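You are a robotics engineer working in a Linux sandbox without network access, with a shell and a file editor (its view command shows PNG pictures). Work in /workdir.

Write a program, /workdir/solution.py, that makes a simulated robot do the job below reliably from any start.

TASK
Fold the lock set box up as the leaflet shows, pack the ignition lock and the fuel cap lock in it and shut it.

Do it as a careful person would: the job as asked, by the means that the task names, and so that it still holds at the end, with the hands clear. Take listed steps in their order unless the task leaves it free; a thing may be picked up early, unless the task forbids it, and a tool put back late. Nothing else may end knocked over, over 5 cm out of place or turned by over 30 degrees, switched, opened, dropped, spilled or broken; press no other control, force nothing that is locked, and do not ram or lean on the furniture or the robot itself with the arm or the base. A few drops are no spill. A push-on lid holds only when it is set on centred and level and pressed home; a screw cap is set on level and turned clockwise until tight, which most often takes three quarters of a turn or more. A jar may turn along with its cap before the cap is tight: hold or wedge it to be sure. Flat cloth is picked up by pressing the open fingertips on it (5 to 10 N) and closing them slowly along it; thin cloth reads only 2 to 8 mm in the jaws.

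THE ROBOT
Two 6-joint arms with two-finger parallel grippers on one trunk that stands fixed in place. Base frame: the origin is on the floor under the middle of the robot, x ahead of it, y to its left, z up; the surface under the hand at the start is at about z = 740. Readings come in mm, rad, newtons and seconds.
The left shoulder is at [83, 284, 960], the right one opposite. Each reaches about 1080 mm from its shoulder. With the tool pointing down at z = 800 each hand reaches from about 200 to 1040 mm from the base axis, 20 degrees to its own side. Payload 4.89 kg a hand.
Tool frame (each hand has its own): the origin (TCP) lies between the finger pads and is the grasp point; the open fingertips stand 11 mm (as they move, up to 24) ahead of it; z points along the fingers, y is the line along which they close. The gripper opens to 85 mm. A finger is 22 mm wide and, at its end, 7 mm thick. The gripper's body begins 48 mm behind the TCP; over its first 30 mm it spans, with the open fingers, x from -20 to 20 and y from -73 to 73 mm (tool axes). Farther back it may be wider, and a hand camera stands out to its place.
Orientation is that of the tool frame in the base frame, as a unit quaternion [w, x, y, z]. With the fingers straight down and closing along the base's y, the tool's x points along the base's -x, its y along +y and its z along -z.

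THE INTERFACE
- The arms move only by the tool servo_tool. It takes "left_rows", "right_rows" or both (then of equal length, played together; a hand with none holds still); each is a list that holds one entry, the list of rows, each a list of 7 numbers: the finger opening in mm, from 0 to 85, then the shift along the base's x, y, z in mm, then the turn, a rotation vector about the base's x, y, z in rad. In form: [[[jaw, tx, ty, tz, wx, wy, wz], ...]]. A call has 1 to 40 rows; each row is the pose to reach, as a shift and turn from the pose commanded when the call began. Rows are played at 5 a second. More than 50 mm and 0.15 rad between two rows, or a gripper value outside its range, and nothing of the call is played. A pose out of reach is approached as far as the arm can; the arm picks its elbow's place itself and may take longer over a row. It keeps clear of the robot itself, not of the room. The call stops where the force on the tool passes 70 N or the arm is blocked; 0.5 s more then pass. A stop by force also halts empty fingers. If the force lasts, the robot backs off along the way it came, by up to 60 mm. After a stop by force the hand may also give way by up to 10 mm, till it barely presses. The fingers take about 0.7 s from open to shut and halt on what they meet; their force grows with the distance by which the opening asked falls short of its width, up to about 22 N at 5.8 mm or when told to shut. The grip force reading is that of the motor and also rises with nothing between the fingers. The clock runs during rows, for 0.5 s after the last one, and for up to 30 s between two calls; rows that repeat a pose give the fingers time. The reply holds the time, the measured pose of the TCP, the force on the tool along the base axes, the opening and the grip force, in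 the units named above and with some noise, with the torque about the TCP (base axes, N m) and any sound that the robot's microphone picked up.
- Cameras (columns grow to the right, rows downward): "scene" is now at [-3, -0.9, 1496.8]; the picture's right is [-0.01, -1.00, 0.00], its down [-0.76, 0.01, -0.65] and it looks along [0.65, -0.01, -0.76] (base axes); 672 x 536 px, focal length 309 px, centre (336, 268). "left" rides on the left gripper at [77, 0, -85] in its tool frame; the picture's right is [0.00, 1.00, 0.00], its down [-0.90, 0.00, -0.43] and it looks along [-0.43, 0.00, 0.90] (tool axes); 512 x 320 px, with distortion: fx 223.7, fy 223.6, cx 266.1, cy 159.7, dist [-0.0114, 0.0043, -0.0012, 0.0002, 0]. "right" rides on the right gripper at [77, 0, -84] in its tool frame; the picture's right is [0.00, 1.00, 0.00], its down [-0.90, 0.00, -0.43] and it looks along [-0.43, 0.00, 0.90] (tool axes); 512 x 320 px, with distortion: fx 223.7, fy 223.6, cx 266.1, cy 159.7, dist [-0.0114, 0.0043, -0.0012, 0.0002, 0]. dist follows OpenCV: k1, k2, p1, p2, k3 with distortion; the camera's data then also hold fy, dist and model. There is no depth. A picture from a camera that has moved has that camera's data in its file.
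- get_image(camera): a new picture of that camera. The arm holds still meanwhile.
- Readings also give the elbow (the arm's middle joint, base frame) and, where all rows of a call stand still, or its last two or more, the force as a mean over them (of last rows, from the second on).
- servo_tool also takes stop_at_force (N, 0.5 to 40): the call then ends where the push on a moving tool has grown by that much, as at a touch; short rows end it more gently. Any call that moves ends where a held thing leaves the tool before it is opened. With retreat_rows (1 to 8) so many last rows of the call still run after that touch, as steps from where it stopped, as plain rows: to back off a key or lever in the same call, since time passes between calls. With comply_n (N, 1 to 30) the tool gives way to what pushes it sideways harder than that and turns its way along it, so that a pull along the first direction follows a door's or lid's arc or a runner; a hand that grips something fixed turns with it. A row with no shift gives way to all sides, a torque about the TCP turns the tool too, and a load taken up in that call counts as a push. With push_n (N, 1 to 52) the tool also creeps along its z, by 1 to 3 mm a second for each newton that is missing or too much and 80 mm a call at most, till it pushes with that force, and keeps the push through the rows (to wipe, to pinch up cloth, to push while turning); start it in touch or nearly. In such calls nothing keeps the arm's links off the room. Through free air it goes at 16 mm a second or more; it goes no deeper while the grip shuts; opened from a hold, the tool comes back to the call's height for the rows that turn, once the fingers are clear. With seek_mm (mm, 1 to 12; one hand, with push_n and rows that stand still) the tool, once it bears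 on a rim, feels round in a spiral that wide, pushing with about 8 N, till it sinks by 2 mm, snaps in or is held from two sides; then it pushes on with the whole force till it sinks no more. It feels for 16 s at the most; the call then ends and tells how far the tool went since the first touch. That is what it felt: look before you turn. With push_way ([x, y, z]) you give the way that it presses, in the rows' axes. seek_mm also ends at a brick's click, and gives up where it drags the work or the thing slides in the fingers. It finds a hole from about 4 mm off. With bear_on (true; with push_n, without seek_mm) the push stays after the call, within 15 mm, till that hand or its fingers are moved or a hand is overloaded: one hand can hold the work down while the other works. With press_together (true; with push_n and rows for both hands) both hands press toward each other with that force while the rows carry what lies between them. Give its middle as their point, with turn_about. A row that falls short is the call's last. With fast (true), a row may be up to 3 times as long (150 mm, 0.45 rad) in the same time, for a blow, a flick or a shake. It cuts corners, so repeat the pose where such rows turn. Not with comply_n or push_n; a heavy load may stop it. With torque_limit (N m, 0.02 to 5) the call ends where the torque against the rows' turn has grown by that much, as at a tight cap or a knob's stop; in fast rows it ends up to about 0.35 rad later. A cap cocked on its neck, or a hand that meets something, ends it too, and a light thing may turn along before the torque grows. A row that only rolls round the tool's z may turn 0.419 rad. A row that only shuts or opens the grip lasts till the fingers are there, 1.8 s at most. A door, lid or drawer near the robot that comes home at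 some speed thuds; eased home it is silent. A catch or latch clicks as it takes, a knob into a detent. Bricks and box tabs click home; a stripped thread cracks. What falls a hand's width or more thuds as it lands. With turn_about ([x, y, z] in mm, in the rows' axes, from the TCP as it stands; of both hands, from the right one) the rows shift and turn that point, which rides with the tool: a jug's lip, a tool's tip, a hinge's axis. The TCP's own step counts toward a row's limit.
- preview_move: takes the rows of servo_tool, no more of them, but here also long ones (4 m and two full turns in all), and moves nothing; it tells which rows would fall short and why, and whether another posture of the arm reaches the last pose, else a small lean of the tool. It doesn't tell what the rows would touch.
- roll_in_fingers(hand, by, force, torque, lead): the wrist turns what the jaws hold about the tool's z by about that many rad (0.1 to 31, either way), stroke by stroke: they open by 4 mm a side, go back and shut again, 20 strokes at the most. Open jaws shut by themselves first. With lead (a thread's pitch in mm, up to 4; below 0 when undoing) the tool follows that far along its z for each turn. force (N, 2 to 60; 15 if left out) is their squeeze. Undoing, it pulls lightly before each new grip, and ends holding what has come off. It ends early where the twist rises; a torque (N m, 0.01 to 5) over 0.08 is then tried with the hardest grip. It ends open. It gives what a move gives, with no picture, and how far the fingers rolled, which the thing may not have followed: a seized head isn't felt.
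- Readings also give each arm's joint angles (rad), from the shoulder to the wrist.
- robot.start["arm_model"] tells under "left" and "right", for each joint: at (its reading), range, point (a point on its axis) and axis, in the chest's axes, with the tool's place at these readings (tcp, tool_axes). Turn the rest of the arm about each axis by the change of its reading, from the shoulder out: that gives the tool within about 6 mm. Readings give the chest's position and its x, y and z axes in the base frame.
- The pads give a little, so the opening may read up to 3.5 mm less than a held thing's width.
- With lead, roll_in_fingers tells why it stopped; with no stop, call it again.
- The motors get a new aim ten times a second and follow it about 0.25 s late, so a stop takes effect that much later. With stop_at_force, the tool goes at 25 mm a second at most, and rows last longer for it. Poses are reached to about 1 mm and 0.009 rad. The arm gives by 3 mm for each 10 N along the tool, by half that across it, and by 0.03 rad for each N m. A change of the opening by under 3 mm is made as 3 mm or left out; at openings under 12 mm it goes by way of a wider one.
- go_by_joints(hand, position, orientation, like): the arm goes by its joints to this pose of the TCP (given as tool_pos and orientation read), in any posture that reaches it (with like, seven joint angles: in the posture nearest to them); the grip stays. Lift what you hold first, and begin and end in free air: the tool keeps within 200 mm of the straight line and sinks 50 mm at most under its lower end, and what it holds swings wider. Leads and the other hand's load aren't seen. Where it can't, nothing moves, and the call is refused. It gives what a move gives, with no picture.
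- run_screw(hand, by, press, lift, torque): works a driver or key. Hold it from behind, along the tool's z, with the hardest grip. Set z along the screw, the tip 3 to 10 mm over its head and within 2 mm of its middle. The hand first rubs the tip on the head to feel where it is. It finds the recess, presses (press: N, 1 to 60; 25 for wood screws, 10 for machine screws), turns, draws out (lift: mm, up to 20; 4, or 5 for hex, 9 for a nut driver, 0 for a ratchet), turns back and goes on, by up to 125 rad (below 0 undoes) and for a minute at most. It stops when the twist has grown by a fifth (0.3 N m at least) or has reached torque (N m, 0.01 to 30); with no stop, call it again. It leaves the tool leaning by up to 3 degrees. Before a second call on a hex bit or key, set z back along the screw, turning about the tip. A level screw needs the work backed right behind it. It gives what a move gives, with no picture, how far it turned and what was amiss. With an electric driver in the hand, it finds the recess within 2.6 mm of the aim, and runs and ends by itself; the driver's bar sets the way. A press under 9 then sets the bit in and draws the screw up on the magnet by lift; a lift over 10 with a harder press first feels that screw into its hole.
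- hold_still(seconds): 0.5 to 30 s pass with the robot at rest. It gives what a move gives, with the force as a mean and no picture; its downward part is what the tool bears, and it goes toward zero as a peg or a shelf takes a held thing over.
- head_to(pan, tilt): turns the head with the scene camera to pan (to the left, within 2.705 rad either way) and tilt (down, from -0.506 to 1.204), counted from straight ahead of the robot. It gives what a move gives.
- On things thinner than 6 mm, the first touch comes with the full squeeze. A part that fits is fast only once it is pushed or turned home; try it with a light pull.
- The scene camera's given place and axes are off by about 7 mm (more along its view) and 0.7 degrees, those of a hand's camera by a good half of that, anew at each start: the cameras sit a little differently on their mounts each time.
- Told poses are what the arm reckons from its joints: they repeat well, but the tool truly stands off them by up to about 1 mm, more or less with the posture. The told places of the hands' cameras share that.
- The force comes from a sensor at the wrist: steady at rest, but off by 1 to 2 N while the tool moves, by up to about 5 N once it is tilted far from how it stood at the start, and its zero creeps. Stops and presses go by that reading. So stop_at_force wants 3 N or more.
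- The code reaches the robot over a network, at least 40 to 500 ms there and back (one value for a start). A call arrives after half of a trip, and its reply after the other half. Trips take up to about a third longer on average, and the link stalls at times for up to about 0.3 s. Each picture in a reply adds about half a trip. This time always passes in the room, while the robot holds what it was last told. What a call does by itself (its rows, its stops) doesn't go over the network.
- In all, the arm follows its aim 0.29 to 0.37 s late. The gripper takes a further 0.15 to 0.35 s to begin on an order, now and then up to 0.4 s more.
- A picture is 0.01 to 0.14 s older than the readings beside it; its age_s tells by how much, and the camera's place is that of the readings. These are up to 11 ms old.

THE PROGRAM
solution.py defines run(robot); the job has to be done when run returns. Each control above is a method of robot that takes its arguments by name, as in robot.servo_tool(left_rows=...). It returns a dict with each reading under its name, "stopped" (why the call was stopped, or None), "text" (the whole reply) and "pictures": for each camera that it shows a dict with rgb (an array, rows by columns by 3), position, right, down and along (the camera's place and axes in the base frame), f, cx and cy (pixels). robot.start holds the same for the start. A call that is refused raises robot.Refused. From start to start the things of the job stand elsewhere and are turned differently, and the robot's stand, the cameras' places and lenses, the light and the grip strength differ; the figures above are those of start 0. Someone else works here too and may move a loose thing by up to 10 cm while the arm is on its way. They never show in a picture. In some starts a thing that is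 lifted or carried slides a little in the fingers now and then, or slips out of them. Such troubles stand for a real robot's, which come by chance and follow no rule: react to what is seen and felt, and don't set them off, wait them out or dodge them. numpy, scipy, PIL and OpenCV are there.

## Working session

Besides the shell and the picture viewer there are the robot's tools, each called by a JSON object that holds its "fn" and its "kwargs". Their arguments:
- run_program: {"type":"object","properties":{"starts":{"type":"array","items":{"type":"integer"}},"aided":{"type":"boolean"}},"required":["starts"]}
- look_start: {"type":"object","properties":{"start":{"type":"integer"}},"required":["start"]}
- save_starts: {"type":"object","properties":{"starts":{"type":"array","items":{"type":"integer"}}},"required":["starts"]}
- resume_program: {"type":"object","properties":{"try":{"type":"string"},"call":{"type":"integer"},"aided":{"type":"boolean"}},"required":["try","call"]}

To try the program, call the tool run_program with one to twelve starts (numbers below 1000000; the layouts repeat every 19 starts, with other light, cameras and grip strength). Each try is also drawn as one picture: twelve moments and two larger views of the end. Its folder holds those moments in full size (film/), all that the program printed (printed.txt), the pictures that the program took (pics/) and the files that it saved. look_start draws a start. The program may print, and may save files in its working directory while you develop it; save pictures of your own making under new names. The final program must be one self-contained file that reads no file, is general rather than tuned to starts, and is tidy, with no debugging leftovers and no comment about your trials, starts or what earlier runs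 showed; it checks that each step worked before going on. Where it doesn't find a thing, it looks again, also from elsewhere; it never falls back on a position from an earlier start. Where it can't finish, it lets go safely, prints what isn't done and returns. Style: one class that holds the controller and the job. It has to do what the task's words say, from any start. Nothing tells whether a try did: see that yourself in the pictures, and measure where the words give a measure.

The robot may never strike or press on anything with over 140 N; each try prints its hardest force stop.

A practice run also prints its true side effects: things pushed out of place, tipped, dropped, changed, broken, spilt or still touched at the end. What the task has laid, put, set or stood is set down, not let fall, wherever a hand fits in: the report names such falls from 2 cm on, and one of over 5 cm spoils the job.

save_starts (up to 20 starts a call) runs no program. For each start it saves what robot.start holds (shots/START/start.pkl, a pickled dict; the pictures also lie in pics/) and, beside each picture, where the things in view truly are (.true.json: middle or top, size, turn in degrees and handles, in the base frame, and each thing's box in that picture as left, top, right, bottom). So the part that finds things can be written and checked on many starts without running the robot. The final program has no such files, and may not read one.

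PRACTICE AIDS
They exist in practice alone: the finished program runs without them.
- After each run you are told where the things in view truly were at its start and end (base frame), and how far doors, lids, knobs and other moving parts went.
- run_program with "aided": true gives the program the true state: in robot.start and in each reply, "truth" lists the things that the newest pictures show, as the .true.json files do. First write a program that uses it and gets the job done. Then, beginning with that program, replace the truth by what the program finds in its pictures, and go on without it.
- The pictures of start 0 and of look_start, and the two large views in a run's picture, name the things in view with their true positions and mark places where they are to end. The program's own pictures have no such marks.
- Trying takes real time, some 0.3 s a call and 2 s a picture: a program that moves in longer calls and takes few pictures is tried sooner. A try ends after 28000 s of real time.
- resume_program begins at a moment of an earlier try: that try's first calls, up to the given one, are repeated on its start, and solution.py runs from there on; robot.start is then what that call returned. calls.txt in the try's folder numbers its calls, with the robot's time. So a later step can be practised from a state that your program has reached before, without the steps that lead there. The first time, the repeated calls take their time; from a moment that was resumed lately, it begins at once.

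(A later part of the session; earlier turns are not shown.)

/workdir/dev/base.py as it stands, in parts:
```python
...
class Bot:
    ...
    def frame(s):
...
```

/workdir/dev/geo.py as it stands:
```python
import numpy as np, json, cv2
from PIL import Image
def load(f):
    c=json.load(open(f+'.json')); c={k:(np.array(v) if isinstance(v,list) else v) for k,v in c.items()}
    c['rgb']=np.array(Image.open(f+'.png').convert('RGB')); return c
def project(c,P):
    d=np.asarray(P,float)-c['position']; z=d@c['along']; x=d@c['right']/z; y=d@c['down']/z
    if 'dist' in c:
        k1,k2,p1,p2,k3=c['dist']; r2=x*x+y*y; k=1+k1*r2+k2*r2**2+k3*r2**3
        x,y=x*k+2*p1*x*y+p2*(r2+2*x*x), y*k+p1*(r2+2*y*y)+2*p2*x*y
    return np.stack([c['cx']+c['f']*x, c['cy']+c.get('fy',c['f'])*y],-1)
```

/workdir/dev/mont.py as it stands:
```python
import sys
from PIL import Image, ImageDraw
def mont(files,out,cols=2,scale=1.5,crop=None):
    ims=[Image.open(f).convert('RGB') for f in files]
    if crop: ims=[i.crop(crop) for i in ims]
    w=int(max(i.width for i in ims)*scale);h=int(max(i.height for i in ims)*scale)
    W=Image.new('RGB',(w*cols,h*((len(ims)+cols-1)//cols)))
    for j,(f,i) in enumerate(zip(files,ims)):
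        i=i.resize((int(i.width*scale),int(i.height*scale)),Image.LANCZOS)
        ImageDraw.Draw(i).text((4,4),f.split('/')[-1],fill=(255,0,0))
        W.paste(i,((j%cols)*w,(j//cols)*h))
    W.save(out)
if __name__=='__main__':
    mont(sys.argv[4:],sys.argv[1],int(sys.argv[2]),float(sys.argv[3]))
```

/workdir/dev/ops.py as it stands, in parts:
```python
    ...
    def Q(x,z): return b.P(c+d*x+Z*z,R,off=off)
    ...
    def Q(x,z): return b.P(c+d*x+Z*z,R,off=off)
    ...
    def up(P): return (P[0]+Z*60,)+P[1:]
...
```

```bash
cd /workdir && ls v | head -80; python3 dev/mont.py v/m.png 3 1 runs/014_start0/pics/{045_right,058_right,065_left,080_right,081_left,098_right}.png runs/017_start0/pics/{133_right,134_left}.png runs/026_start0/pics/{176_left,177_right,190_right,202_left}.png
```

```text
a.png
all0.png
all1.png
b.png
c.png
m.png
```

View /workdir/v/m.png

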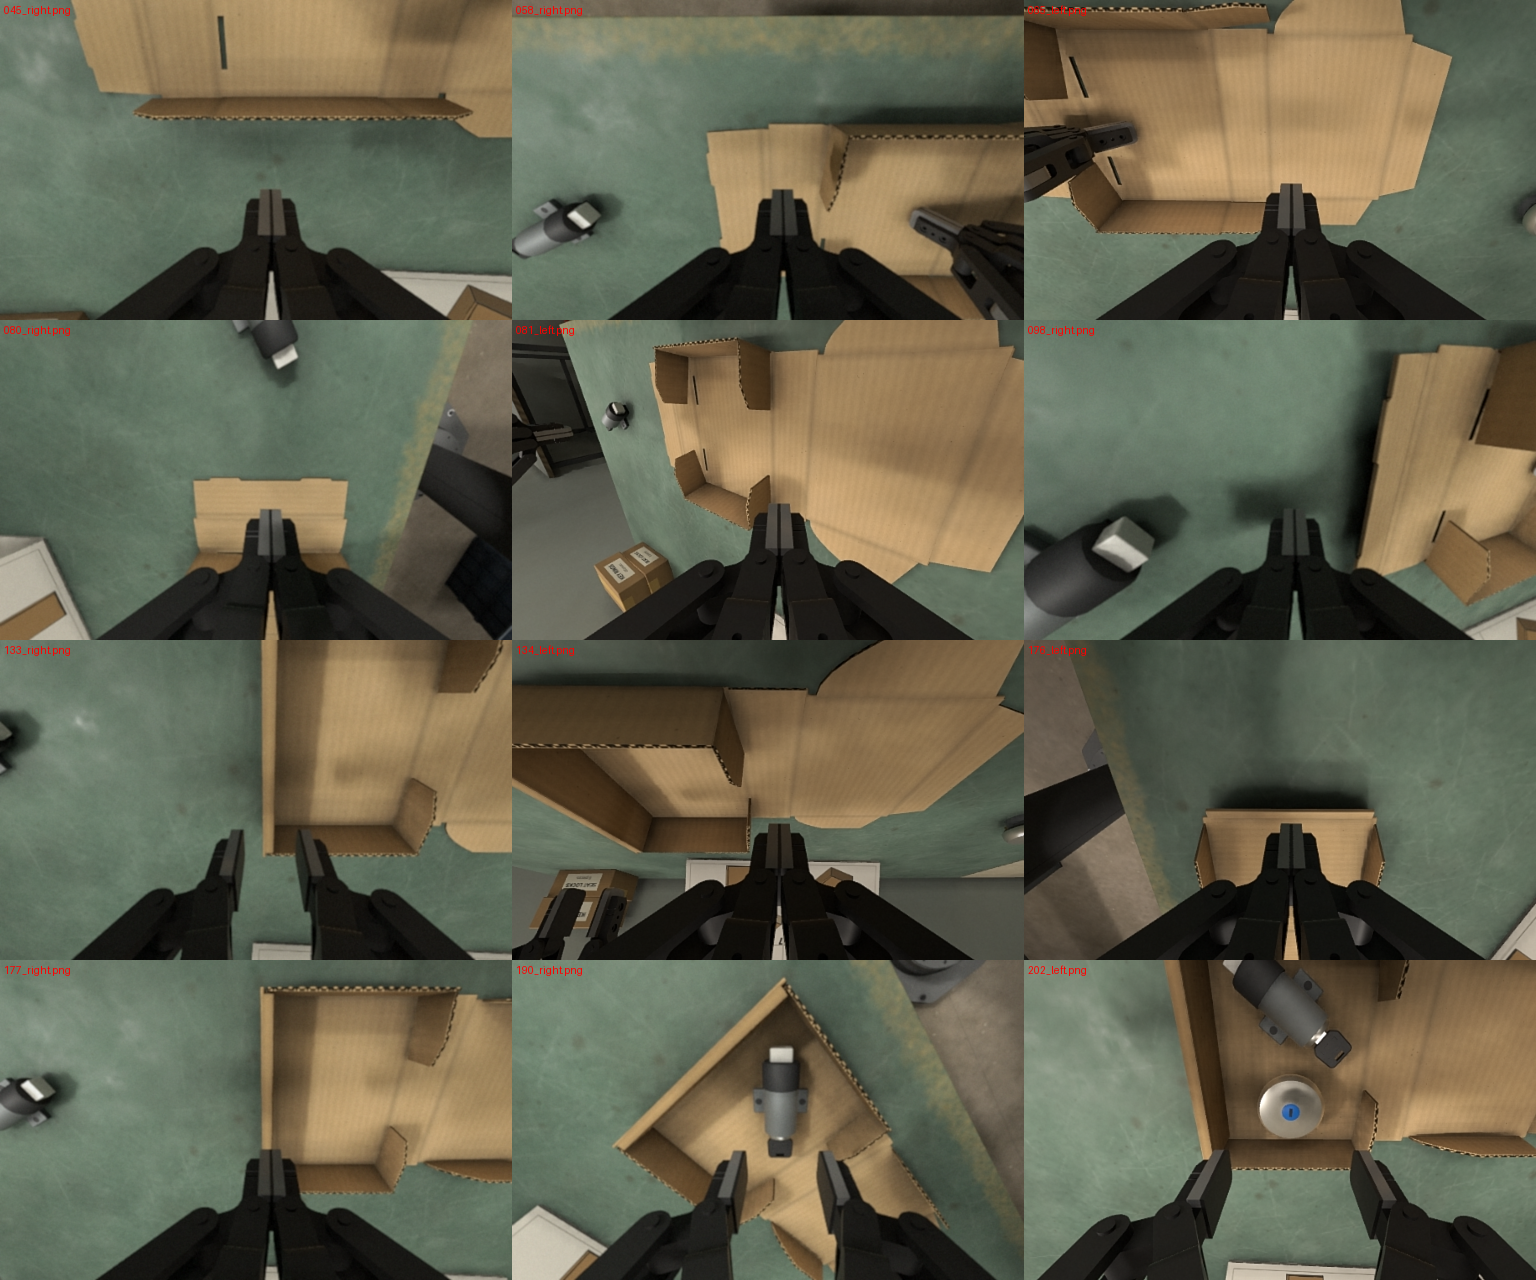

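```bash
mkdir -p /workdir/src && cd /workdir && cat > src/1_head.py <<'E'
"""Folds the lock set box, packs the ignition lock and the fuel cap lock in it and shuts it.

Lengths are in mm, forces in N and angles in degrees. Most poses are given in the box's frame:
the origin lies on the table under the middle of the floor panel, a runs across the box, away
from the robot, b runs toward the lid and z up. The frame is mirrored when the lid lies to the
robot's right, so that one set of moves serves both ways round.
"""
import re

import cv2
import numpy as np
from scipy import ndimage
from scipy.optimize import least_squares
from scipy.spatial.transform import Rotation

HANDS = ("left", "right")
X, Y, Z = np.eye(3)
FINGERS_DOWN = np.diag([-1.0, 1.0, -1.0])
TABLE_Z = 740.0
CARD = 3.0

# The flat blank: for each panel its parent, a point on its crease, the way in which it leaves
# the crease and its outline. Panels ending in + or - come as a mirrored pair.
MIDDLE_PANELS = {
    "floor": (None, (0, 0), (0, 1), [(91.5, -69), (91.5, 69)]),
    "front": ("floor", (0, -69), (0, -1), [(93, -117), (93, -69)]),
    "rim": ("front", (0, -117), (0, -1), [(88, -124), (93, -117)]),
    "inner": ("rim", (0, -124), (0, -1), [(34, -170), (35, -173), (67, -173), (68, -170), (86, -170), (88, -124)]),
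    "back": ("floor", (0, 69), (0, 1), [(93, 69), (93, 117)]),
    "lid": ("back", (0, 117), (0, 1), [(87, 117), (87, 245)]),
    "flap": ("lid", (0, 245), (0, 1), [(83, 245), (71, 284)]),
}
PAIRED_PANELS = {
    "side": ("floor", (91.5, 0), (1, 0), [(91.5, -66), (140, -66), (140, 66), (91.5, 66)]),
    "front ear": ("side", (0, -65.5), (0, -1), [(93.5, -65.5), (93.5, -124), (128, -124), (138, -104), (138, -65.5)]),
    "back ear": ("side", (0, 65.5), (0, 1), [(93.5, 65.5), (138, 65.5), (138, 104), (128, 124), (93.5, 124)]),
    "wing": ("lid", (87, 0), (1, 0), [(87, 126), (108, 135), (122, 152), (127, 172), (127, 222), (87, 237)]),
}


def sin(deg):
    return np.sin(np.radians(deg))


def cos(deg):
    return np.cos(np.radians(deg))


def wrap(deg, period=360):
    return (deg + period / 2) % period - period / 2


def turn(axis, deg):
    return Rotation.from_rotvec(np.asarray(axis, float) * np.radians(deg)).as_matrix()


def rotvec(matrix):
    return Rotation.from_matrix(matrix).as_rotvec()


def tool(camera=180, lean=0, toward=0):
    """Fingers down, the camera on the side of azimuth `camera`, the hand leaning `toward` an azimuth."""
    return turn([-sin(toward), cos(toward), 0], lean) @ turn(Z, camera - 180) @ FINGERS_DOWN


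def finger_length(opening):
    """How far the fingertips stand ahead of the TCP."""
    return np.sqrt(57.5 ** 2 - (opening / 2 - 5.5) ** 2) - 33.2


class LockSetPacker:
E
cat > src/3_model.py <<'E'

    # ------------------------------------------------------------------ model of the box

    def build_model(self):
        """Sets up the panels, a map of which panel lies where, and points along the cut edges."""
        self.panels = {}
        for name, (parent, point, way, half) in MIDDLE_PANELS.items():
            self.panels[name] = (parent, point, way, half + [(-u, v) for u, v in half[::-1]])
        for name, (parent, point, way, outline) in PAIRED_PANELS.items():
            for s, tag in ((1, "+"), (-1, "-")):
                self.panels[name + tag] = (parent + tag * (parent in PAIRED_PANELS), (s * point[0], point[1]),
                                           (s * way[0], way[1]), [(s * u, v) for u, v in outline[::s]])
        self.panel_map = np.zeros((1200, 1200), np.uint8)
        for k, panel in enumerate(self.panels.values()):
            cv2.fillPoly(self.panel_map, [np.int32((np.array(panel[3]) + 300) * 32)], k + 1, shift=4)
        self.edges = {}
        for name, panel in self.panels.items():
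            corners = np.array(panel[3], float)
            points, outward = [], []
            for p, q in zip(corners, np.roll(corners, -1, 0)):
                length = np.linalg.norm(q - p)
                count = int(length / 4.5)
                points += [p + (q - p) * (i + 1) / (count + 1) for i in range(count)]
                outward += [np.array([q[1] - p[1], p[0] - q[0]]) / length] * count
            points, outward = np.array(points), np.array(outward)
            cut = self.panel_at(points + 1.2 * outward) == 0
            self.edges[name] = np.pad(points[cut], ((0, 0), (0, 1))), np.pad(outward[cut], ((0, 0), (0, 1)))

    def panel_at(self, points):
        cells = np.clip(np.nan_to_num((points[..., :2] + 300) * 2 + 0.5), 0, 1199).astype(int)
        return self.panel_map[cells[..., 1], cells[..., 0]]

    def box_axes(self, pose):
        return turn(Z, pose[2]) @ np.diag([self.mirror, 1.0, 1.0]), np.array([pose[0], pose[1], self.table_z])

    def panel_frames(self, pose, angles):
        """For each panel the map from the flat blank's middle plane to the base frame."""
        axes, origin = self.box_axes(pose)
        frames = {}
        for name, (parent, point, way, _) in self.panels.items():
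            matrix, shift = frames.get(parent, (axes, origin + Z * CARD / 2))
            if angles.get(name):
                bend, point = turn([way[1], -way[0], 0], angles[name]), np.array([*point, 0.0])
                matrix, shift = matrix @ bend, shift + matrix @ (point - bend @ point)
            frames[name] = matrix, shift
        return frames

    def cast(self, frames, eye, rays):
        """The number of the first panel on each ray (0 for none) and how far along the ray it lies."""
        first, nearest = np.zeros(rays.shape[:-1], int), np.full(rays.shape[:-1], np.inf)
        for k, (matrix, shift) in enumerate(frames.values()):
            start, ways = (eye - shift) @ matrix, rays @ matrix
            far = -start[2] / np.where(abs(ways[..., 2]) < 1e-9, 1e-9, ways[..., 2])
            hit = (self.panel_at(start + ways * far[..., None]) == k + 1) & (far > 0) & (far < nearest)
            first[hit], nearest[hit] = k + 1, far[hit]
        return first, nearest

    # ------------------------------------------------------------------ cameras

    def camera_frame(self, pic, mount=None):
        """The camera's axes and place, corrected for how it sits on its mount."""
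        mount = self.mounts[pic["name"]] if mount is None else mount
        axes = np.column_stack([pic["right"], pic["down"], pic["along"]])
        return axes @ turn(mount[3:], 1), pic["position"] + axes @ mount[:3]

    def project(self, pic, points, mount=None):
        axes, eye = self.camera_frame(pic, mount)
        seen = (points - eye) @ axes
        depth = np.maximum(seen[..., 2], 1.0)
        x, y = np.clip(seen[..., 0] / depth, -2, 2), np.clip(seen[..., 1] / depth, -2, 2)
        k1, k2, p1, p2, k3 = pic.get("dist", np.zeros(5))
        r2 = x * x + y * y
        k = 1 + r2 * (k1 + r2 * (k2 + r2 * k3))
        x, y = x * k + 2 * p1 * x * y + p2 * (r2 + 2 * x * x), y * k + p1 * (r2 + 2 * y * y) + 2 * p2 * x * y
        return np.stack([pic["cx"] + pic["f"] * x, pic["cy"] + pic.get("fy", pic["f"]) * y], -1)

    def rays(self, pic, pixels):
        lens = np.array([[pic["f"], 0, pic["cx"]], [0, pic.get("fy", pic["f"]), pic["cy"]], [0, 0, 1]])
        flat = cv2.undistortPoints(np.float64(pixels).reshape(-1, 1, 2), lens, np.float64(pic.get("dist", np.zeros(5))))
        return np.pad(flat[:, 0], ((0, 0), (0, 1)), constant_values=1) @ self.camera_frame(pic)[0].T

    @staticmethod
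    def sample(pic, pixels):
        """The colours at these pixels; black outside the picture."""
        pixels = np.float32(pixels)
        return cv2.remap(np.float32(pic["rgb"]), pixels[..., 0], pixels[..., 1], cv2.INTER_LINEAR)

    @staticmethod
    def is_card(rgb):
        r, g, b = np.moveaxis(rgb, -1, 0)
        return (r - b > 0.2 * r + 5) & (r > 1.02 * g)

    # ------------------------------------------------------------------ finding the box

    def edge_points(self, frames, eye, names):
        """Points on the cut edges as they show from this eye, and the edges' directions."""
        points, along = [], []
        for name in names:
            (matrix, shift), (flat, outward) = frames[name], self.edges[name]
            to_eye = (eye - shift) @ matrix - flat
            face = np.sign(to_eye[:, 2]) * (np.sum(to_eye * outward, 1) < 0)
            points.append((flat + np.outer(face, Z) * CARD / 2) @ matrix.T + shift)
            along.append(np.cross(Z, outward) @ matrix.T)
        return np.vstack(points), np.vstack(along)

    def match_outline(self, pic, frames, names, window):
        """Finds the box's outline in a picture within `window` mm of where it is expected.

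        Gives which edge points were found, their pixels, their normals in the picture and how
        many should have been in view."""
        eye = self.camera_frame(pic)[1]
        points, along = self.edge_points(frames, eye, names)
        pixels = self.project(pic, points)
        normal = (self.project(pic, points + along) - pixels)[:, ::-1] * [1, -1]
        normal /= np.linalg.norm(normal, axis=1, keepdims=True) + 1e-9
        scale = pic["f"] / np.median(np.linalg.norm(points - eye, axis=1))
        gap = 1.5 + 2.5 * scale
        behind, ahead = (self.cast(frames, eye, self.rays(pic, pixels + s * gap * normal))[0] > 0 for s in (-1, 1))
        normal[ahead] *= -1
        reach = int(np.ceil(2 + window * scale))
        steps = np.arange(-reach - 3, reach + 3.1, 0.5)
        colours = self.sample(pic, pixels[:, None] + steps[:, None] * normal[:, None])
        brightness = colours.max(-1)
        shown = (behind != ahead) & (brightness[:, len(steps) // 2 - 4:len(steps) // 2 + 5].max(1) > 45)
        slope = -ndimage.gaussian_filter1d(colours @ [2.0, -1.0, -1.0], 1.6, axis=1, order=1)
        card = self.is_card(colours)
        allowed = card[:, :-12] & (brightness[:, 12:] > 35) & (brightness.min(1, keepdims=True) > 0)
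        best = 6 + np.argmax(slope[:, 6:-6] * allowed, 1)
        rows = np.arange(len(best))
        before, peak, after = (slope[rows, best + k] for k in (-1, 0, 1))
        found = shown & allowed[rows, best - 6] & (peak > 4) & (peak >= before) & (peak >= after)
        offset = steps[best] + 0.25 * (before - after) / np.minimum(before - 2 * peak + after, -1e-6)
        return found, (pixels + offset[:, None] * normal)[found], normal[found], int(shown.sum())

    def fit_box(self, pics, pose, names, calibrate=False, windows=(14, 7, 3, 2)):
        """Fits the box's place (x, y, turn) to the outlines of these panels in the pictures.

        With `calibrate` the cameras' mounts are fitted too. Gives the place and the share of the
        outline that agrees with it."""
        cameras = sorted({pic["name"] for pic in pics}) if calibrate else []
        spread = np.ravel([[5, 5, 8, 0.5, 0.5, 0.5] if name == "scene" else [3, 3, 4, 0.3, 0.3, 0.3] for name in cameras])
        x = np.concatenate([pose] + [self.mounts[name] for name in cameras])
        for window in windows:
            frames = self.panel_frames(x[:3], self.angles)
            matches = [self.match_outline(pic, frames, names, window) for pic in pics]
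            if sum(len(match[1]) for match in matches) < 15:
                return np.array(pose, float), 0.0
            axes, origin = self.box_axes(x[:3])
            local = [(self.edge_points(frames, self.camera_frame(pic)[1], names)[0][match[0]] - origin) @ axes
                     for pic, match in zip(pics, matches)]

            def errors(x):
                axes, origin = self.box_axes(x[:3])
                mounts = dict(zip(cameras, x[3:].reshape(-1, 6)))
                return np.concatenate([
                    np.sum((self.project(pic, points @ axes.T + origin, mounts.get(pic["name"])) - pixels) * normal, 1)
                    for pic, points, (_, pixels, normal, _) in zip(pics, local, matches)])

            for _ in range(3):
                weight = 1 / np.sqrt(1 + (errors(x) / (0.25 * window)) ** 2)
                x = least_squares(lambda x: np.concatenate([errors(x) * weight, x[3:] / spread]), x, method="lm").x
            self.mounts.update(zip(cameras, x[3:].reshape(-1, 6)))
        return x[:3], np.sum(abs(errors(x)) < 1.5) / max(sum(match[3] for match in matches), 30)
E
cat > dev/h.py <<'E'
import sys,glob,json,time,os; sys.path.insert(0,'/workdir/dev')
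from geo import load
from PIL import Image
src=''.join(open(f).read() for f in sorted(glob.glob('/workdir/src/[0-9]*.py')))
exec(compile(src,'solution','exec'))
np.set_printoptions(precision=2,suppress=True,linewidth=200)
def mk(m=1):
    s=LockSetPacker.__new__(LockSetPacker); s.build_model(); s.mirror=m; s.table_z=740.; s.angles={}
    s.mounts={k:np.zeros(6) for k in('left','right','scene')}; return s
def pic(f):
    f=f[:-4] if f.endswith('.png') else f
    p=load(f); p['name']=f.split('_')[-1]; return p
def draw(s,p,pose,names=None,k=2,angles=None):
    im=cv2.resize(p['rgb'],None,fx=k,fy=k,interpolation=cv2.INTER_CUBIC); fr=s.panel_frames(pose,s.angles if angles is None else angles)
    P,_=s.edge_points(fr,s.camera_frame(p)[1],names or list(s.panels))
    for q in s.project(p,P): cv2.circle(im,tuple(np.int32((q+.5)*k-.5+.5)),1,(255,0,0),-1)
    return im
def grid(ims,cols,out='/workdir/v/a.png'):
    h=max(i.shape[0] for i in ims); w=max(i.shape[1] for i in ims)
    ims=[np.pad(i,((0,h-i.shape[0]),(0,w-i.shape[1]),(0,0))) for i in ims]
    while len(ims)%cols: ims.append(ims[0]*0)
    Image.fromarray(np.uint8(np.vstack([np.hstack(ims[i:i+cols]) for i in range(0,len(ims),cols)]))).save(out)
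E
cat > dev/t1.py <<'E'
exec(open('/workdir/dev/h.py').read())
acc=[]
for n in (3,8,16,18):
    d=f'runs/028_start{n}'; c,B,m=json.load(open(d+'/truth.json')); B=np.array(B); yaw=np.degrees(np.arctan2(-B[0,1],B[1,1]))
    s=mk(); ps=[pic(f) for f in sorted(glob.glob(d+'/pics/*.png'))[3:-1]]
    t=time.time(); tr=np.array([c[0],c[1],yaw])
    pose,q=s.fit_box(ps,tr+[5,-5,1],list(s.panels),True)
    print(n,pose-tr,round(q,2),round(time.time()-t,1),s.mounts)
    for p in ps:
        print('   ',p['name'],s.fit_box([p],pose,list(s.panels),windows=(3,2))[0]-pose,end='')
    print()
    ax,o=s.box_axes(pose); u=np.arange(-160,160.1,.4); v=np.arange(300,-190,-.4)
    P=np.stack(np.broadcast_arrays(u[None],v[:,None],2.5),-1)@ax.T+o
    for p in ps[1:]:
        im=s.sample(p,s.project(p,P)); acc+= [np.where(im.max(-1,keepdims=True)>60,im,np.nan)]; acc+=[acc[-1][:,::-1]]
im=np.nan_to_num(np.nanmedian(acc,0)).astype(np.uint8); np.save('v/flat.npy',im); im=np.ascontiguousarray(im)
for name,pn in s.panels.items():
    cv2.polylines(im,[np.int32([((a+160)/.4*16,(300-b)/.4*16) for a,b in pn[3] ])],True,(255,0,0),1,cv2.LINE_AA,4) if not name.endswith('-') else 0
grid([im],1)
E
python3 dev/t1.py 2>&1 | grep -v Warn
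```

```text
3 [ 1.3  -0.31  0.62] 0.75 0.5 {'left': array([ 3.32,  4.06, -0.23, -0.17, -0.11,  0.41]), 'right': array([-3.02,  2.43,  2.04, -0.23,  0.6 ,  0.18]), 'scene': array([ 1.33, -4.  ,  6.19,  0.3 ,  0.1 ,  0.12])}
    scene [-0.08 -0.01  0.  ]    left [1.23 1.04 0.11]    left [-0.47 -0.7  -0.  ]    left [ 0.36 -0.2  -0.01]    right [1.41 0.45 0.06]    right [-1.01  0.32 -0.05]    right [ 0.04  0.57 -0.06]
8 [-0.72 -1.69 -0.1 ] 0.75 0.5 {'left': array([ 0.62, -0.9 , -2.08, -0.11,  0.08,  0.57]), 'right': array([-2.61, -0.35, -3.34,  0.16,  0.26, -0.03]), 'scene': array([ 1.88,  1.81,  0.7 , -0.52,  0.44,  0.03])}
    scene [-0.02 -0.14  0.07]    left [ 0.01 -0.07  0.03]    left [ 0.   -0.01 -0.02]    left [-0.02  0.02  0.01]    right [ 0.03  0.01 -0.06]    right [-0.01  0.    0.09]    right [ 0.13 -0.09 -0.01]
16 [-1.47 -1.19 -0.5 ] 0.88 0.6 {'left': array([-5.13, -0.38,  0.38, -0.14, -0.02,  0.09]), 'right': array([ 3.61,  0.88,  3.29, -0.05, -0.58,  0.31]), 'scene': array([-4.05,  5.52,  1.7 , -0.02,  0.14,  0.18])}
    scene [ 0.06 -0.04  0.06]    left [ 0.18 -0.09  0.02]    left [-0.37  0.06 -0.05]    left [-0.07  0.26 -0.02]    right [-0.01  0.09  0.02]    right [ 0.05  0.03 -0.04]    right [ 0.11 -0.04  0.06]
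18 [ 0.06  2.11 -0.44] 0.83 0.5 {'left': array([ 0.09, -6.85,  2.05, -0.06,  0.13,  0.18]), 'right': array([ 1.09, -0.85, -0.85, -0.56, -0.29, -0.13]), 'scene': array([-2.91, -0.15, 14.09,  0.04, -0.09, -0.59])}
    scene [-0.02 -0.05 -0.02]    left [-0.07  0.09  0.05]    left [0.22 0.45 0.03]    left [ 0.01  0.05 -0.02]    right [-0.1   0.16 -0.  ]    right [ 0.06 -0.29 -0.04]    right [-0.04 -0.24  0.01]
```

View /workdir/v/a.png

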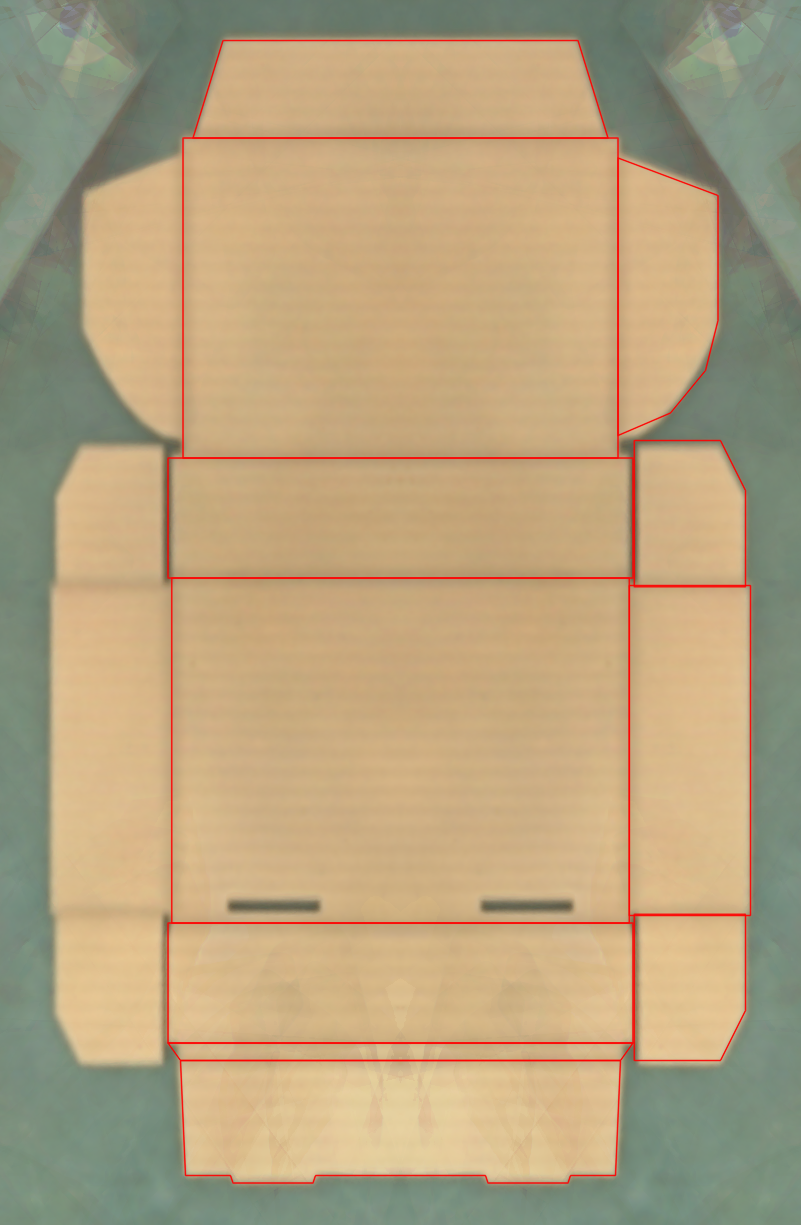

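```bash
cd /workdir && cat > dev/truth.py <<'E'
import json,glob,numpy as np
def things(n):
    t={}
    for f in glob.glob(f'/workdir/shots/{n}/pics/*.true.json'):
        for x in json.load(open(f))['things']: t[x['name']]=x
    return t
def pts(t):
    o={}
    for k,x in t.items():
        if k.startswith('lock set box'):
            for key in('centre','pivot'):
                if key in x: o[k[13:]+'/'+key]=complex(*x[key][:2])
            if 'handles' in x: o[k[13:]+'/h']=complex(*x['handles'][0][:2])
    return o
if __name__=='__main__':
    T=[things(n) for n in range(19)]; P=[pts(t) for t in T]
    pose=[(complex(*t['lock set box']['centre'][:2]),np.radians(t['lock set box']['yaw'])) for t in T]
    for it in range(5):
        keys=set().union(*P); L={k:np.mean([(p[k]-c)*np.exp(-1j*a) for p,(c,a) in zip(P,pose) if k in p]) for k in keys}
        r=np.exp(-1j*(np.angle(L['lid flap/pivot']-L['inner wall/pivot'])-np.pi/2)); c0=(L['front wall/pivot']+L['back wall/pivot'])/2; L={k:(v-c0)*r for k,v in L.items()}
        pose=[]
        for p in P:
            A=np.array([L[k] for k in p]);Q=np.array(list(p.values())); a=np.angle(np.sum((Q-Q.mean())*np.conj(A-A.mean()))); pose.append((Q.mean()-A.mean()*np.exp(1j*a),a))
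    for k in sorted(L):
        if 'left' not in k: print(k,np.round(L[k],1),end='; ')
    json.dump({'L':{k:[v.real,v.imag] for k,v in L.items()},'pose':[[c.real,c.imag,np.degrees(a)] for c,a in pose]},open('/workdir/dev/truth.json','w'))
    print()
    for n,(t,(c,a)) in enumerate(zip(T,pose)): print(n,np.round([c.real,c.imag,np.degrees(a)],1),t['ignition lock']['centre'][:2],t['ignition lock']['yaw'],t['fuel cap lock']['centre'][:2])
E
python3 dev/truth.py
```

```text
/centre (-0.1+0j); back wall/centre (-0+93.4j); back wall/pivot 69.1j; front wall/centre -93.2j; front wall/pivot (-0-69.1j); inner wall/centre (-0.1-147.5j); inner wall/h (0.1-163.1j); inner wall/pivot (-0-123.9j); lid flap/centre (0.2+264.8j); lid flap/h 277j; lid flap/pivot (-0+245.2j); lid/centre (-0+181.4j); lid/pivot (0.1+117j); right back ear/centre (115.5+92.7j); right back ear/h (111.2+113.3j); right back ear/pivot (116.2+65.7j); right front ear/centre (115.6-94.9j); right front ear/h (111.3-117.6j); right front ear/pivot (116.3-65.6j); right lid wing/centre (104.9+184.3j); right lid wing/h (119+195.4j); right lid wing/pivot (86.9+181.3j); right side/centre (115.8+0.2j); right side/pivot (91.5+0.1j); wall top/centre -120.8j; wall top/pivot (-0-117j); 
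0 [642.   35.8 -38.4] [626.0, -381.0] 118.0 [712.0, 395.0]
1 [ 601.1  -63.4 -109.4] [723.0, -364.0] -163.0 [694.0, 106.0]
2 [699.8 -41.2  19.5] [820.0, -387.0] -136.0 [705.0, 270.0]
3 [648.9  43.1 104.4] [607.0, -321.0] 24.0 [855.0, 232.0]
4 [ 633.6   32.6 -154.9] [613.0, -323.0] -116.0 [769.0, 421.0]
5 [702.2   6.3  26.9] [724.0, -413.0] 21.0 [917.0, 188.0]
6 [723.3 126.5 171. ] [542.0, -135.0] 62.0 [822.0, 399.0]
7 [ 7.974e+02 -5.000e-01 -2.030e+01] [836.0, -291.0] -60.0 [777.0, 355.0]
8 [ 774.5   14.8 -146. ] [678.0, -375.0] -91.0 [919.0, 251.0]
9 [ 711.9   -3.1 -123.5] [821.0, -410.0] 44.0 [859.0, 348.0]
10 [ 704.7 -117.6  148.5] [736.0, -415.0] -36.0 [779.0, 209.0]
11 [787.8 115.3 158.6] [897.0, -140.0] 26.0 [658.0, 448.0]
12 [649.8  -8.8 -34.7] [658.0, -342.0] -42.0 [565.0, 228.0]
13 [788.4 -20.  134.5] [646.0, -370.0] -46.0 [718.0, 238.0]
14 [762.6  44.6   8.8] [590.0, -308.0] 62.0 [820.0, 360.0]
15 [ 724.6 -207.7   15.1] [570.0, -396.0] -73.0 [746.0, 198.0]
16 [583.3  45.2 -17.3] [663.0, -308.0] 78.0 [541.0, 347.0]
17 [ 728.3  -39.2 -136.9] [964.0, -363.0] -179.0 [812.0, 322.0]
18 [680.4  32.  156.6] [635.0, -294.0] -173.0 [589.0, 468.0]
```

```bash
cd /workdir && python3 - <<'E'
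import numpy as np,cv2
im=np.load('v/flat.npy').astype(np.float32); f=im@[2,-1,-1]
f=cv2.resize(f,None,fx=4,fy=4,interpolation=cv2.INTER_CUBIC)
lev=(np.median(f[400:1600,1000:2200])+np.median(f[2400:3400,0:100]))/2; print(lev)
c=max(cv2.findContours(np.uint8(f>lev),cv2.RETR_EXTERNAL,cv2.CHAIN_APPROX_NONE)[0],key=len)
c=cv2.approxPolyDP(c,5,True)[:,0]
p=np.c_[((c[:,0]+.5)/4-.5)*.4-160,300-((c[:,1]+.5)/4-.5)*.4]
print([tuple(np.round(q,1).tolist()) for q in p if q[0]>0])
E
```

```text
43.544976472854614
[(24.2, -170.4), (27.1, -169.8), (32.8, -170.9), (36.7, -173.2), (42.8, -173.8), (55.1, -172.9), (60.2, -173.7), (62.8, -172.5), (64.0, -173.2), (64.4, -172.2), (67.2, -171.9), (68.5, -170.2), (83.8, -170.2), (82.6, -169.5), (85.6, -169.0), (86.6, -165.4), (89.2, -128.5), (88.8, -124.5), (89.9, -119.0), (91.9, -117.7), (93.6, -118.0), (95.4, -125.2), (98.7, -125.9), (105.2, -125.2), (110.7, -126.0), (126.0, -125.8), (129.6, -123.2), (138.0, -104.6), (138.2, -69.4), (140.2, -58.2), (139.9, 62.4), (137.8, 70.4), (137.9, 101.4), (129.6, 119.4), (126.8, 122.0), (98.8, 122.6), (95.4, 121.4), (92.9, 116.6), (89.9, 118.8), (88.2, 121.8), (90.2, 124.1), (94.8, 125.5), (95.6, 125.0), (95.9, 126.0), (98.4, 126.8), (110.0, 137.8), (118.6, 150.4), (126.0, 165.2), (127.2, 170.2), (127.6, 221.0), (126.0, 225.0), (122.6, 225.0), (120.4, 226.6), (120.4, 226.0), (111.0, 230.8), (110.4, 230.2), (106.7, 232.2), (104.2, 232.4), (99.9, 234.8), (91.6, 237.2), (89.2, 239.0), (87.1, 244.0), (87.5, 244.6), (82.6, 247.0), (81.2, 248.8), (71.6, 282.4), (68.0, 284.8)]
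```

```bash
cd /workdir && python3 - <<'E'
import re
s=open('src/1_head.py').read()
a=s.index('MIDDLE_PANELS = {'); b=s.index('\n\n\ndef sin')
s=s[:a]+'''MIDDLE_PANELS = {
    "floor": (None, (0, 0), (0, 1), [(91.5, -69), (91.5, 69)]),
    "front": ("floor", (0, -69), (0, -1), [(93, -117), (93, -69)]),
    "rim": ("front", (0, -117), (0, -1), [(89, -124), (89, -117)]),
    "inner": ("rim", (0, -124), (0, -1),
              [(33, -170), (36, -173.3), (66, -173.3), (69, -170), (86.3, -170), (89, -124)]),
    "back": ("floor", (0, 69), (0, 1), [(93, 69), (93, 117)]),
    "lid": ("back", (0, 117), (0, 1), [(87, 117), (87, 245)]),
    "flap": ("lid", (0, 245), (0, 1), [(82.5, 245), (71, 284.5)]),
}
PAIRED_PANELS = {
    "side": ("floor", (91.5, 0), (1, 0), [(91.5, -65.6), (140, -65.6), (140, 65.6), (91.5, 65.6)]),
    "front ear": ("side", (0, -65.6), (0, -1),
                  [(94.5, -65.6), (94.5, -125.7), (128.5, -125.7), (138, -105), (138, -65.6)]),
    "back ear": ("side", (0, 65.6), (0, 1), [(94.5, 65.6), (138, 65.6), (138, 101.5), (128.5, 122), (94.5, 122)]),
    "wing": ("lid", (87, 0), (1, 0),
             [(87, 124), (98, 126.5), (110, 137.5), (119, 151), (127.2, 168), (127.2, 223.5), (87, 239)]),
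}'''+s[b:]
open('src/1_head.py','w').write(s)
E
cat > dev/t1.py <<'E'
exec(open('/workdir/dev/h.py').read())
TR=json.load(open('dev/truth.json'))['pose']
for n in (3,8,16,18):
    d=f'runs/028_start{n}'
    s=mk(); ps=[pic(f) for f in sorted(glob.glob(d+'/pics/*.png'))[3:-1]]
    t=time.time(); tr=np.array(TR[n])
    pose,q=s.fit_box(ps,tr+[5,-5,1],list(s.panels),True)
    print(n,pose-tr,round(q,2),round(time.time()-t,1),*s.mounts.values())
    for p in ps:
        r=s.fit_box([p],pose,list(s.panels),windows=(3,2)); print('   ',r[0]-pose,round(r[1],2),end='')
    print()
    if n==3: grid([draw(s,p,pose) for p in ps[1:3]+ps[4:6]],2)
E
python3 dev/t1.py
```

```text
3 [ 1.17 -0.66  0.27] 0.82 0.6 [ 1.83  4.05 -0.46 -0.2   0.01  0.3 ] [-2.24  3.16  1.37 -0.16  0.48  0.07] [ 2.77 -3.2   4.71  0.34  0.03  0.14]
    [-0.07 -0.02 -0.04] 0.81    [0.69 0.28 0.12] 0.62    [-0.71 -1.03  0.02] 0.92    [ 0.55 -0.36  0.01] 0.92    [0.25 0.28 0.  ] 0.94    [-1.25  0.27 -0.07] 0.9    [ 1.32  1.18 -0.12] 0.77
8 [-0.17 -1.59  0.09] 0.81 0.5 [ 0.41 -0.15 -2.41 -0.02  0.11  0.39] [-2.43 -0.98 -3.65  0.02  0.26 -0.13] [ 2.04  2.04  0.91 -0.47  0.44 -0.03]
    [ 0.11  0.29 -0.05] 0.09    [-0.01 -0.27  0.03] 0.93    [-0.    0.03 -0.01] 0.94    [-0.14  0.21  0.01] 0.96    [ 0.06 -0.2  -0.04] 0.97    [-0.17  0.35  0.03] 0.89    [ 0.16 -0.07 -0.  ] 0.94
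16 [-1.42 -1.43 -0.06] 0.95 0.5 [-5.   -0.59  0.18 -0.21 -0.02 -0.  ] [ 2.41  1.48  3.31 -0.04 -0.43  0.23] [-3.08  4.25 -0.13 -0.08  0.08  0.13]
    [ 0.04 -0.01  0.04] 1.0    [ 0.17 -0.26 -0.01] 0.96    [-0.83  0.15 -0.09] 0.96    [-0.29 -0.27 -0.05] 0.98    [ 0.09 -0.04  0.04] 0.95    [ 0.27  0.75 -0.02] 0.97    [ 0.19 -0.07  0.02] 0.93
18 [-0.42  1.46 -0.06] 0.91 0.5 [ 1.11 -5.69  1.92  0.07 -0.06  0.18] [ 1.5   0.37 -0.68 -0.43 -0.35 -0.11] [-1.63 -0.23 11.63  0.03 -0.15 -0.57]
    [ 0.02 -0.04 -0.04] 0.74    [0.08 0.17 0.01] 0.98    [0.26 0.46 0.  ] 0.91    [-0.07  0.28 -0.  ] 0.95    [-0.13 -0.37 -0.01] 0.96    [ 0.12 -0.24 -0.01] 0.97    [-0.32 -0.54 -0.  ] 0.9
```

View /workdir/v/a.png

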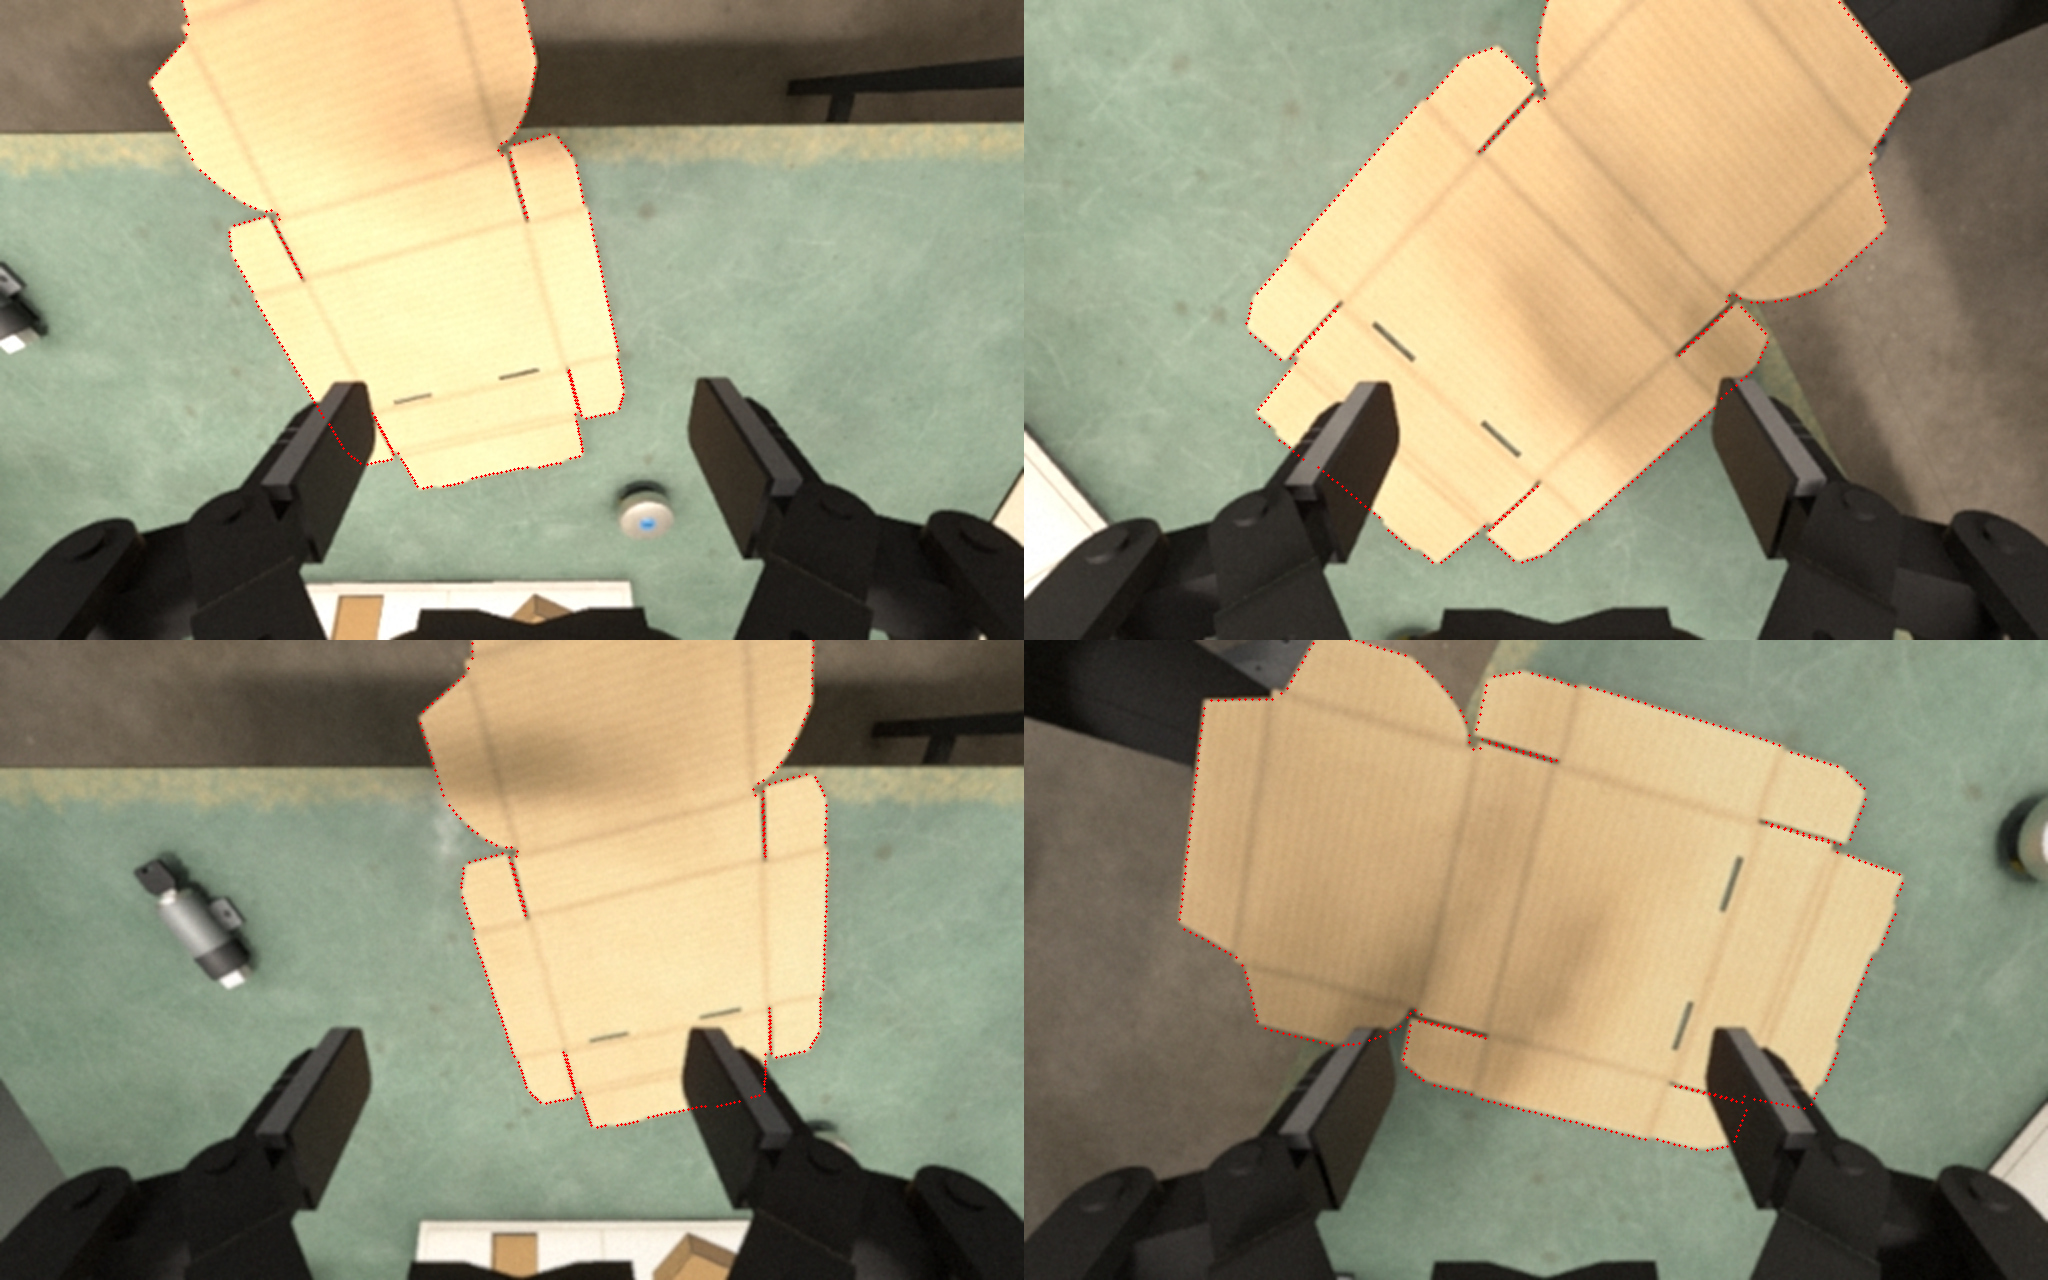

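```bash
cd /workdir && cat > dev/t2.py <<'E'
exec(open('/workdir/dev/h.py').read())
TR=json.load(open('dev/truth.json'))['pose']
s=mk()
for n in sorted(map(int,os.listdir('shots'))):
    tr=np.array(TR[n%19]); ax,o=s.box_axes(tr); line=f'{n:6d}'
    for cam in('scene','left','right'):
        p=pic(f'shots/{n}/pics/000_{cam}')
        g=np.stack(np.meshgrid(np.arange(-80,80,8.),np.arange(-150,260,8.),[3.]),-1)[:,:,0]@ax.T+o
        c=s.sample(p,s.project(p,g)).reshape(-1,3); c=c[c.max(1)>70]
        g=np.stack(np.meshgrid(np.arange(600,850,8.),np.r_[-500:-280:8.,300:450:8.],[740.]),-1)[:,:,0]
        t=s.sample(p,s.project(p,g)).reshape(-1,3); t=t[t.max(1)>60]
        f=lambda c: ' '.join('%3d'%v for v in np.median(c,0)) if len(c)>50 else ' '*11
        line+=f' | {f(c)} / {f(t)}'
    print(line)
E
python3 dev/t2.py
```

```text
     0 | 197 167 120 / 100 118 100 | 208 171 122 /  98 111  94 | 189 159 114 / 103 120 103
     1 | 236 218 168 / 123 152 136 | 248 211 157 / 121 143 125 | 251 213 159 / 137 155 136
     2 | 226 188 134 / 110 128 106 | 210 176 128 /  99 115 100 | 223 192 139 / 114 136 116
     3 | 199 186 144 / 112 130 113 | 254 254 207 / 166 182 157 | 253 230 177 / 143 161 139
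     4 | 209 178 131 /  98 116 101 | 171 148 106 /  89 107  93 | 206 173 126 /  96 112  97
     5 | 210 198 157 / 123 158 148 | 244 211 159 / 121 146 128 | 220 189 139 / 130 152 133
     6 | 179 161 125 /  85 109  99 | 171 154 122 /  88 112 105 | 198 172 134 /  99 121 110
     7 | 209 178 134 / 118 140 122 | 231 194 144 / 112 130 112 | 227 197 148 / 140 165 147
     8 | 233 231 188 / 122 158 148 | 226 188 138 / 116 132 115 | 254 226 166 / 136 159 138
     9 | 201 164 118 / 102 116  97 | 213 179 133 / 101 119 104 | 228 194 143 / 135 159 138
    10 | 215 183 137 / 111 132 115 | 251 219 167 / 137 166 147 | 229 191 141 / 119 137 118
    11 | 185 162 121 /  83 102  90 | 185 169 129 /  97 124 113 | 192 168 124 /  85 104  89
    12 | 220 205 165 / 105 137 129 | 195 177 142 / 100 128 120 | 219 202 161 / 100 130 122
    13 | 251 209 150 / 132 149 123 | 224 192 141 / 115 137 117 | 242 211 154 / 133 153 131
    14 | 223 189 137 / 105 125 106 | 215 190 141 / 116 143 125 | 207 173 124 /  95 111  93
    15 | 213 184 135 / 114 139 118 | 186 164 121 / 103 127 109 | 216 197 147 /  99 124 109
    16 | 231 200 155 / 109 132 119 | 202 174 136 /  96 118 108 | 192 166 130 /  84 103  93
    17 | 234 197 135 / 123 144 115 | 214 179 123 / 108 127 103 | 218 186 129 / 121 143 117
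    18 | 254 243 181 / 147 167 143 | 245 211 159 / 129 152 133 | 244 221 174 / 125 153 140
    19 | 200 163 120 /  93 107  92 | 197 171 133 /  97 118 109 | 192 165 125 /  90 108  96
    20 | 196 173 135 /  92 115 105 | 178 160 124 /  84 108  98 | 188 167 130 /  90 113 103
    38 | 216 184 130 / 119 141 116 | 220 190 133 / 107 128 107 | 148 126  89 / 119 138 118
  1000 | 225 191 140 / 110 130 111 | 175 146 105 /  83  98  82 | 185 153 109 /  96 110  93
  1001 | 229 194 131 / 121 141 112 | 218 188 131 / 125 147 121 | 219 183 127 / 111 128 104
500003 | 226 204 153 / 129 150 130 | 231 204 151 / 120 140 120 | 243 219 167 / 143 167 150
```

```bash
cd /workdir && cat > dev/t2.py <<'E'
exec(open('/workdir/dev/h.py').read())
s=mk(); ims=[]
for n in (3,8,16,18):
    p=pic(f'runs/028_start{n}/pics/002_scene')
    G=np.stack(np.broadcast_arrays(np.arange(1150,300,-3.)[:,None],np.arange(780,-780,-3.)[None],740.),-1)
    im=s.sample(p,s.project(p,G)); b=cv2.GaussianBlur(im,(0,0),1.5); e=(b@[-1,2,-1])/(b.sum(-1)+1)
    ims+=[im,np.repeat(np.clip(e*1700,0,255)[...,None],3,2),np.repeat(np.clip(b@[2,-1,-1]+80,0,255)[...,None],3,2)]
grid(ims,3)
E
python3 dev/t2.py
```

```text
(no output)
```

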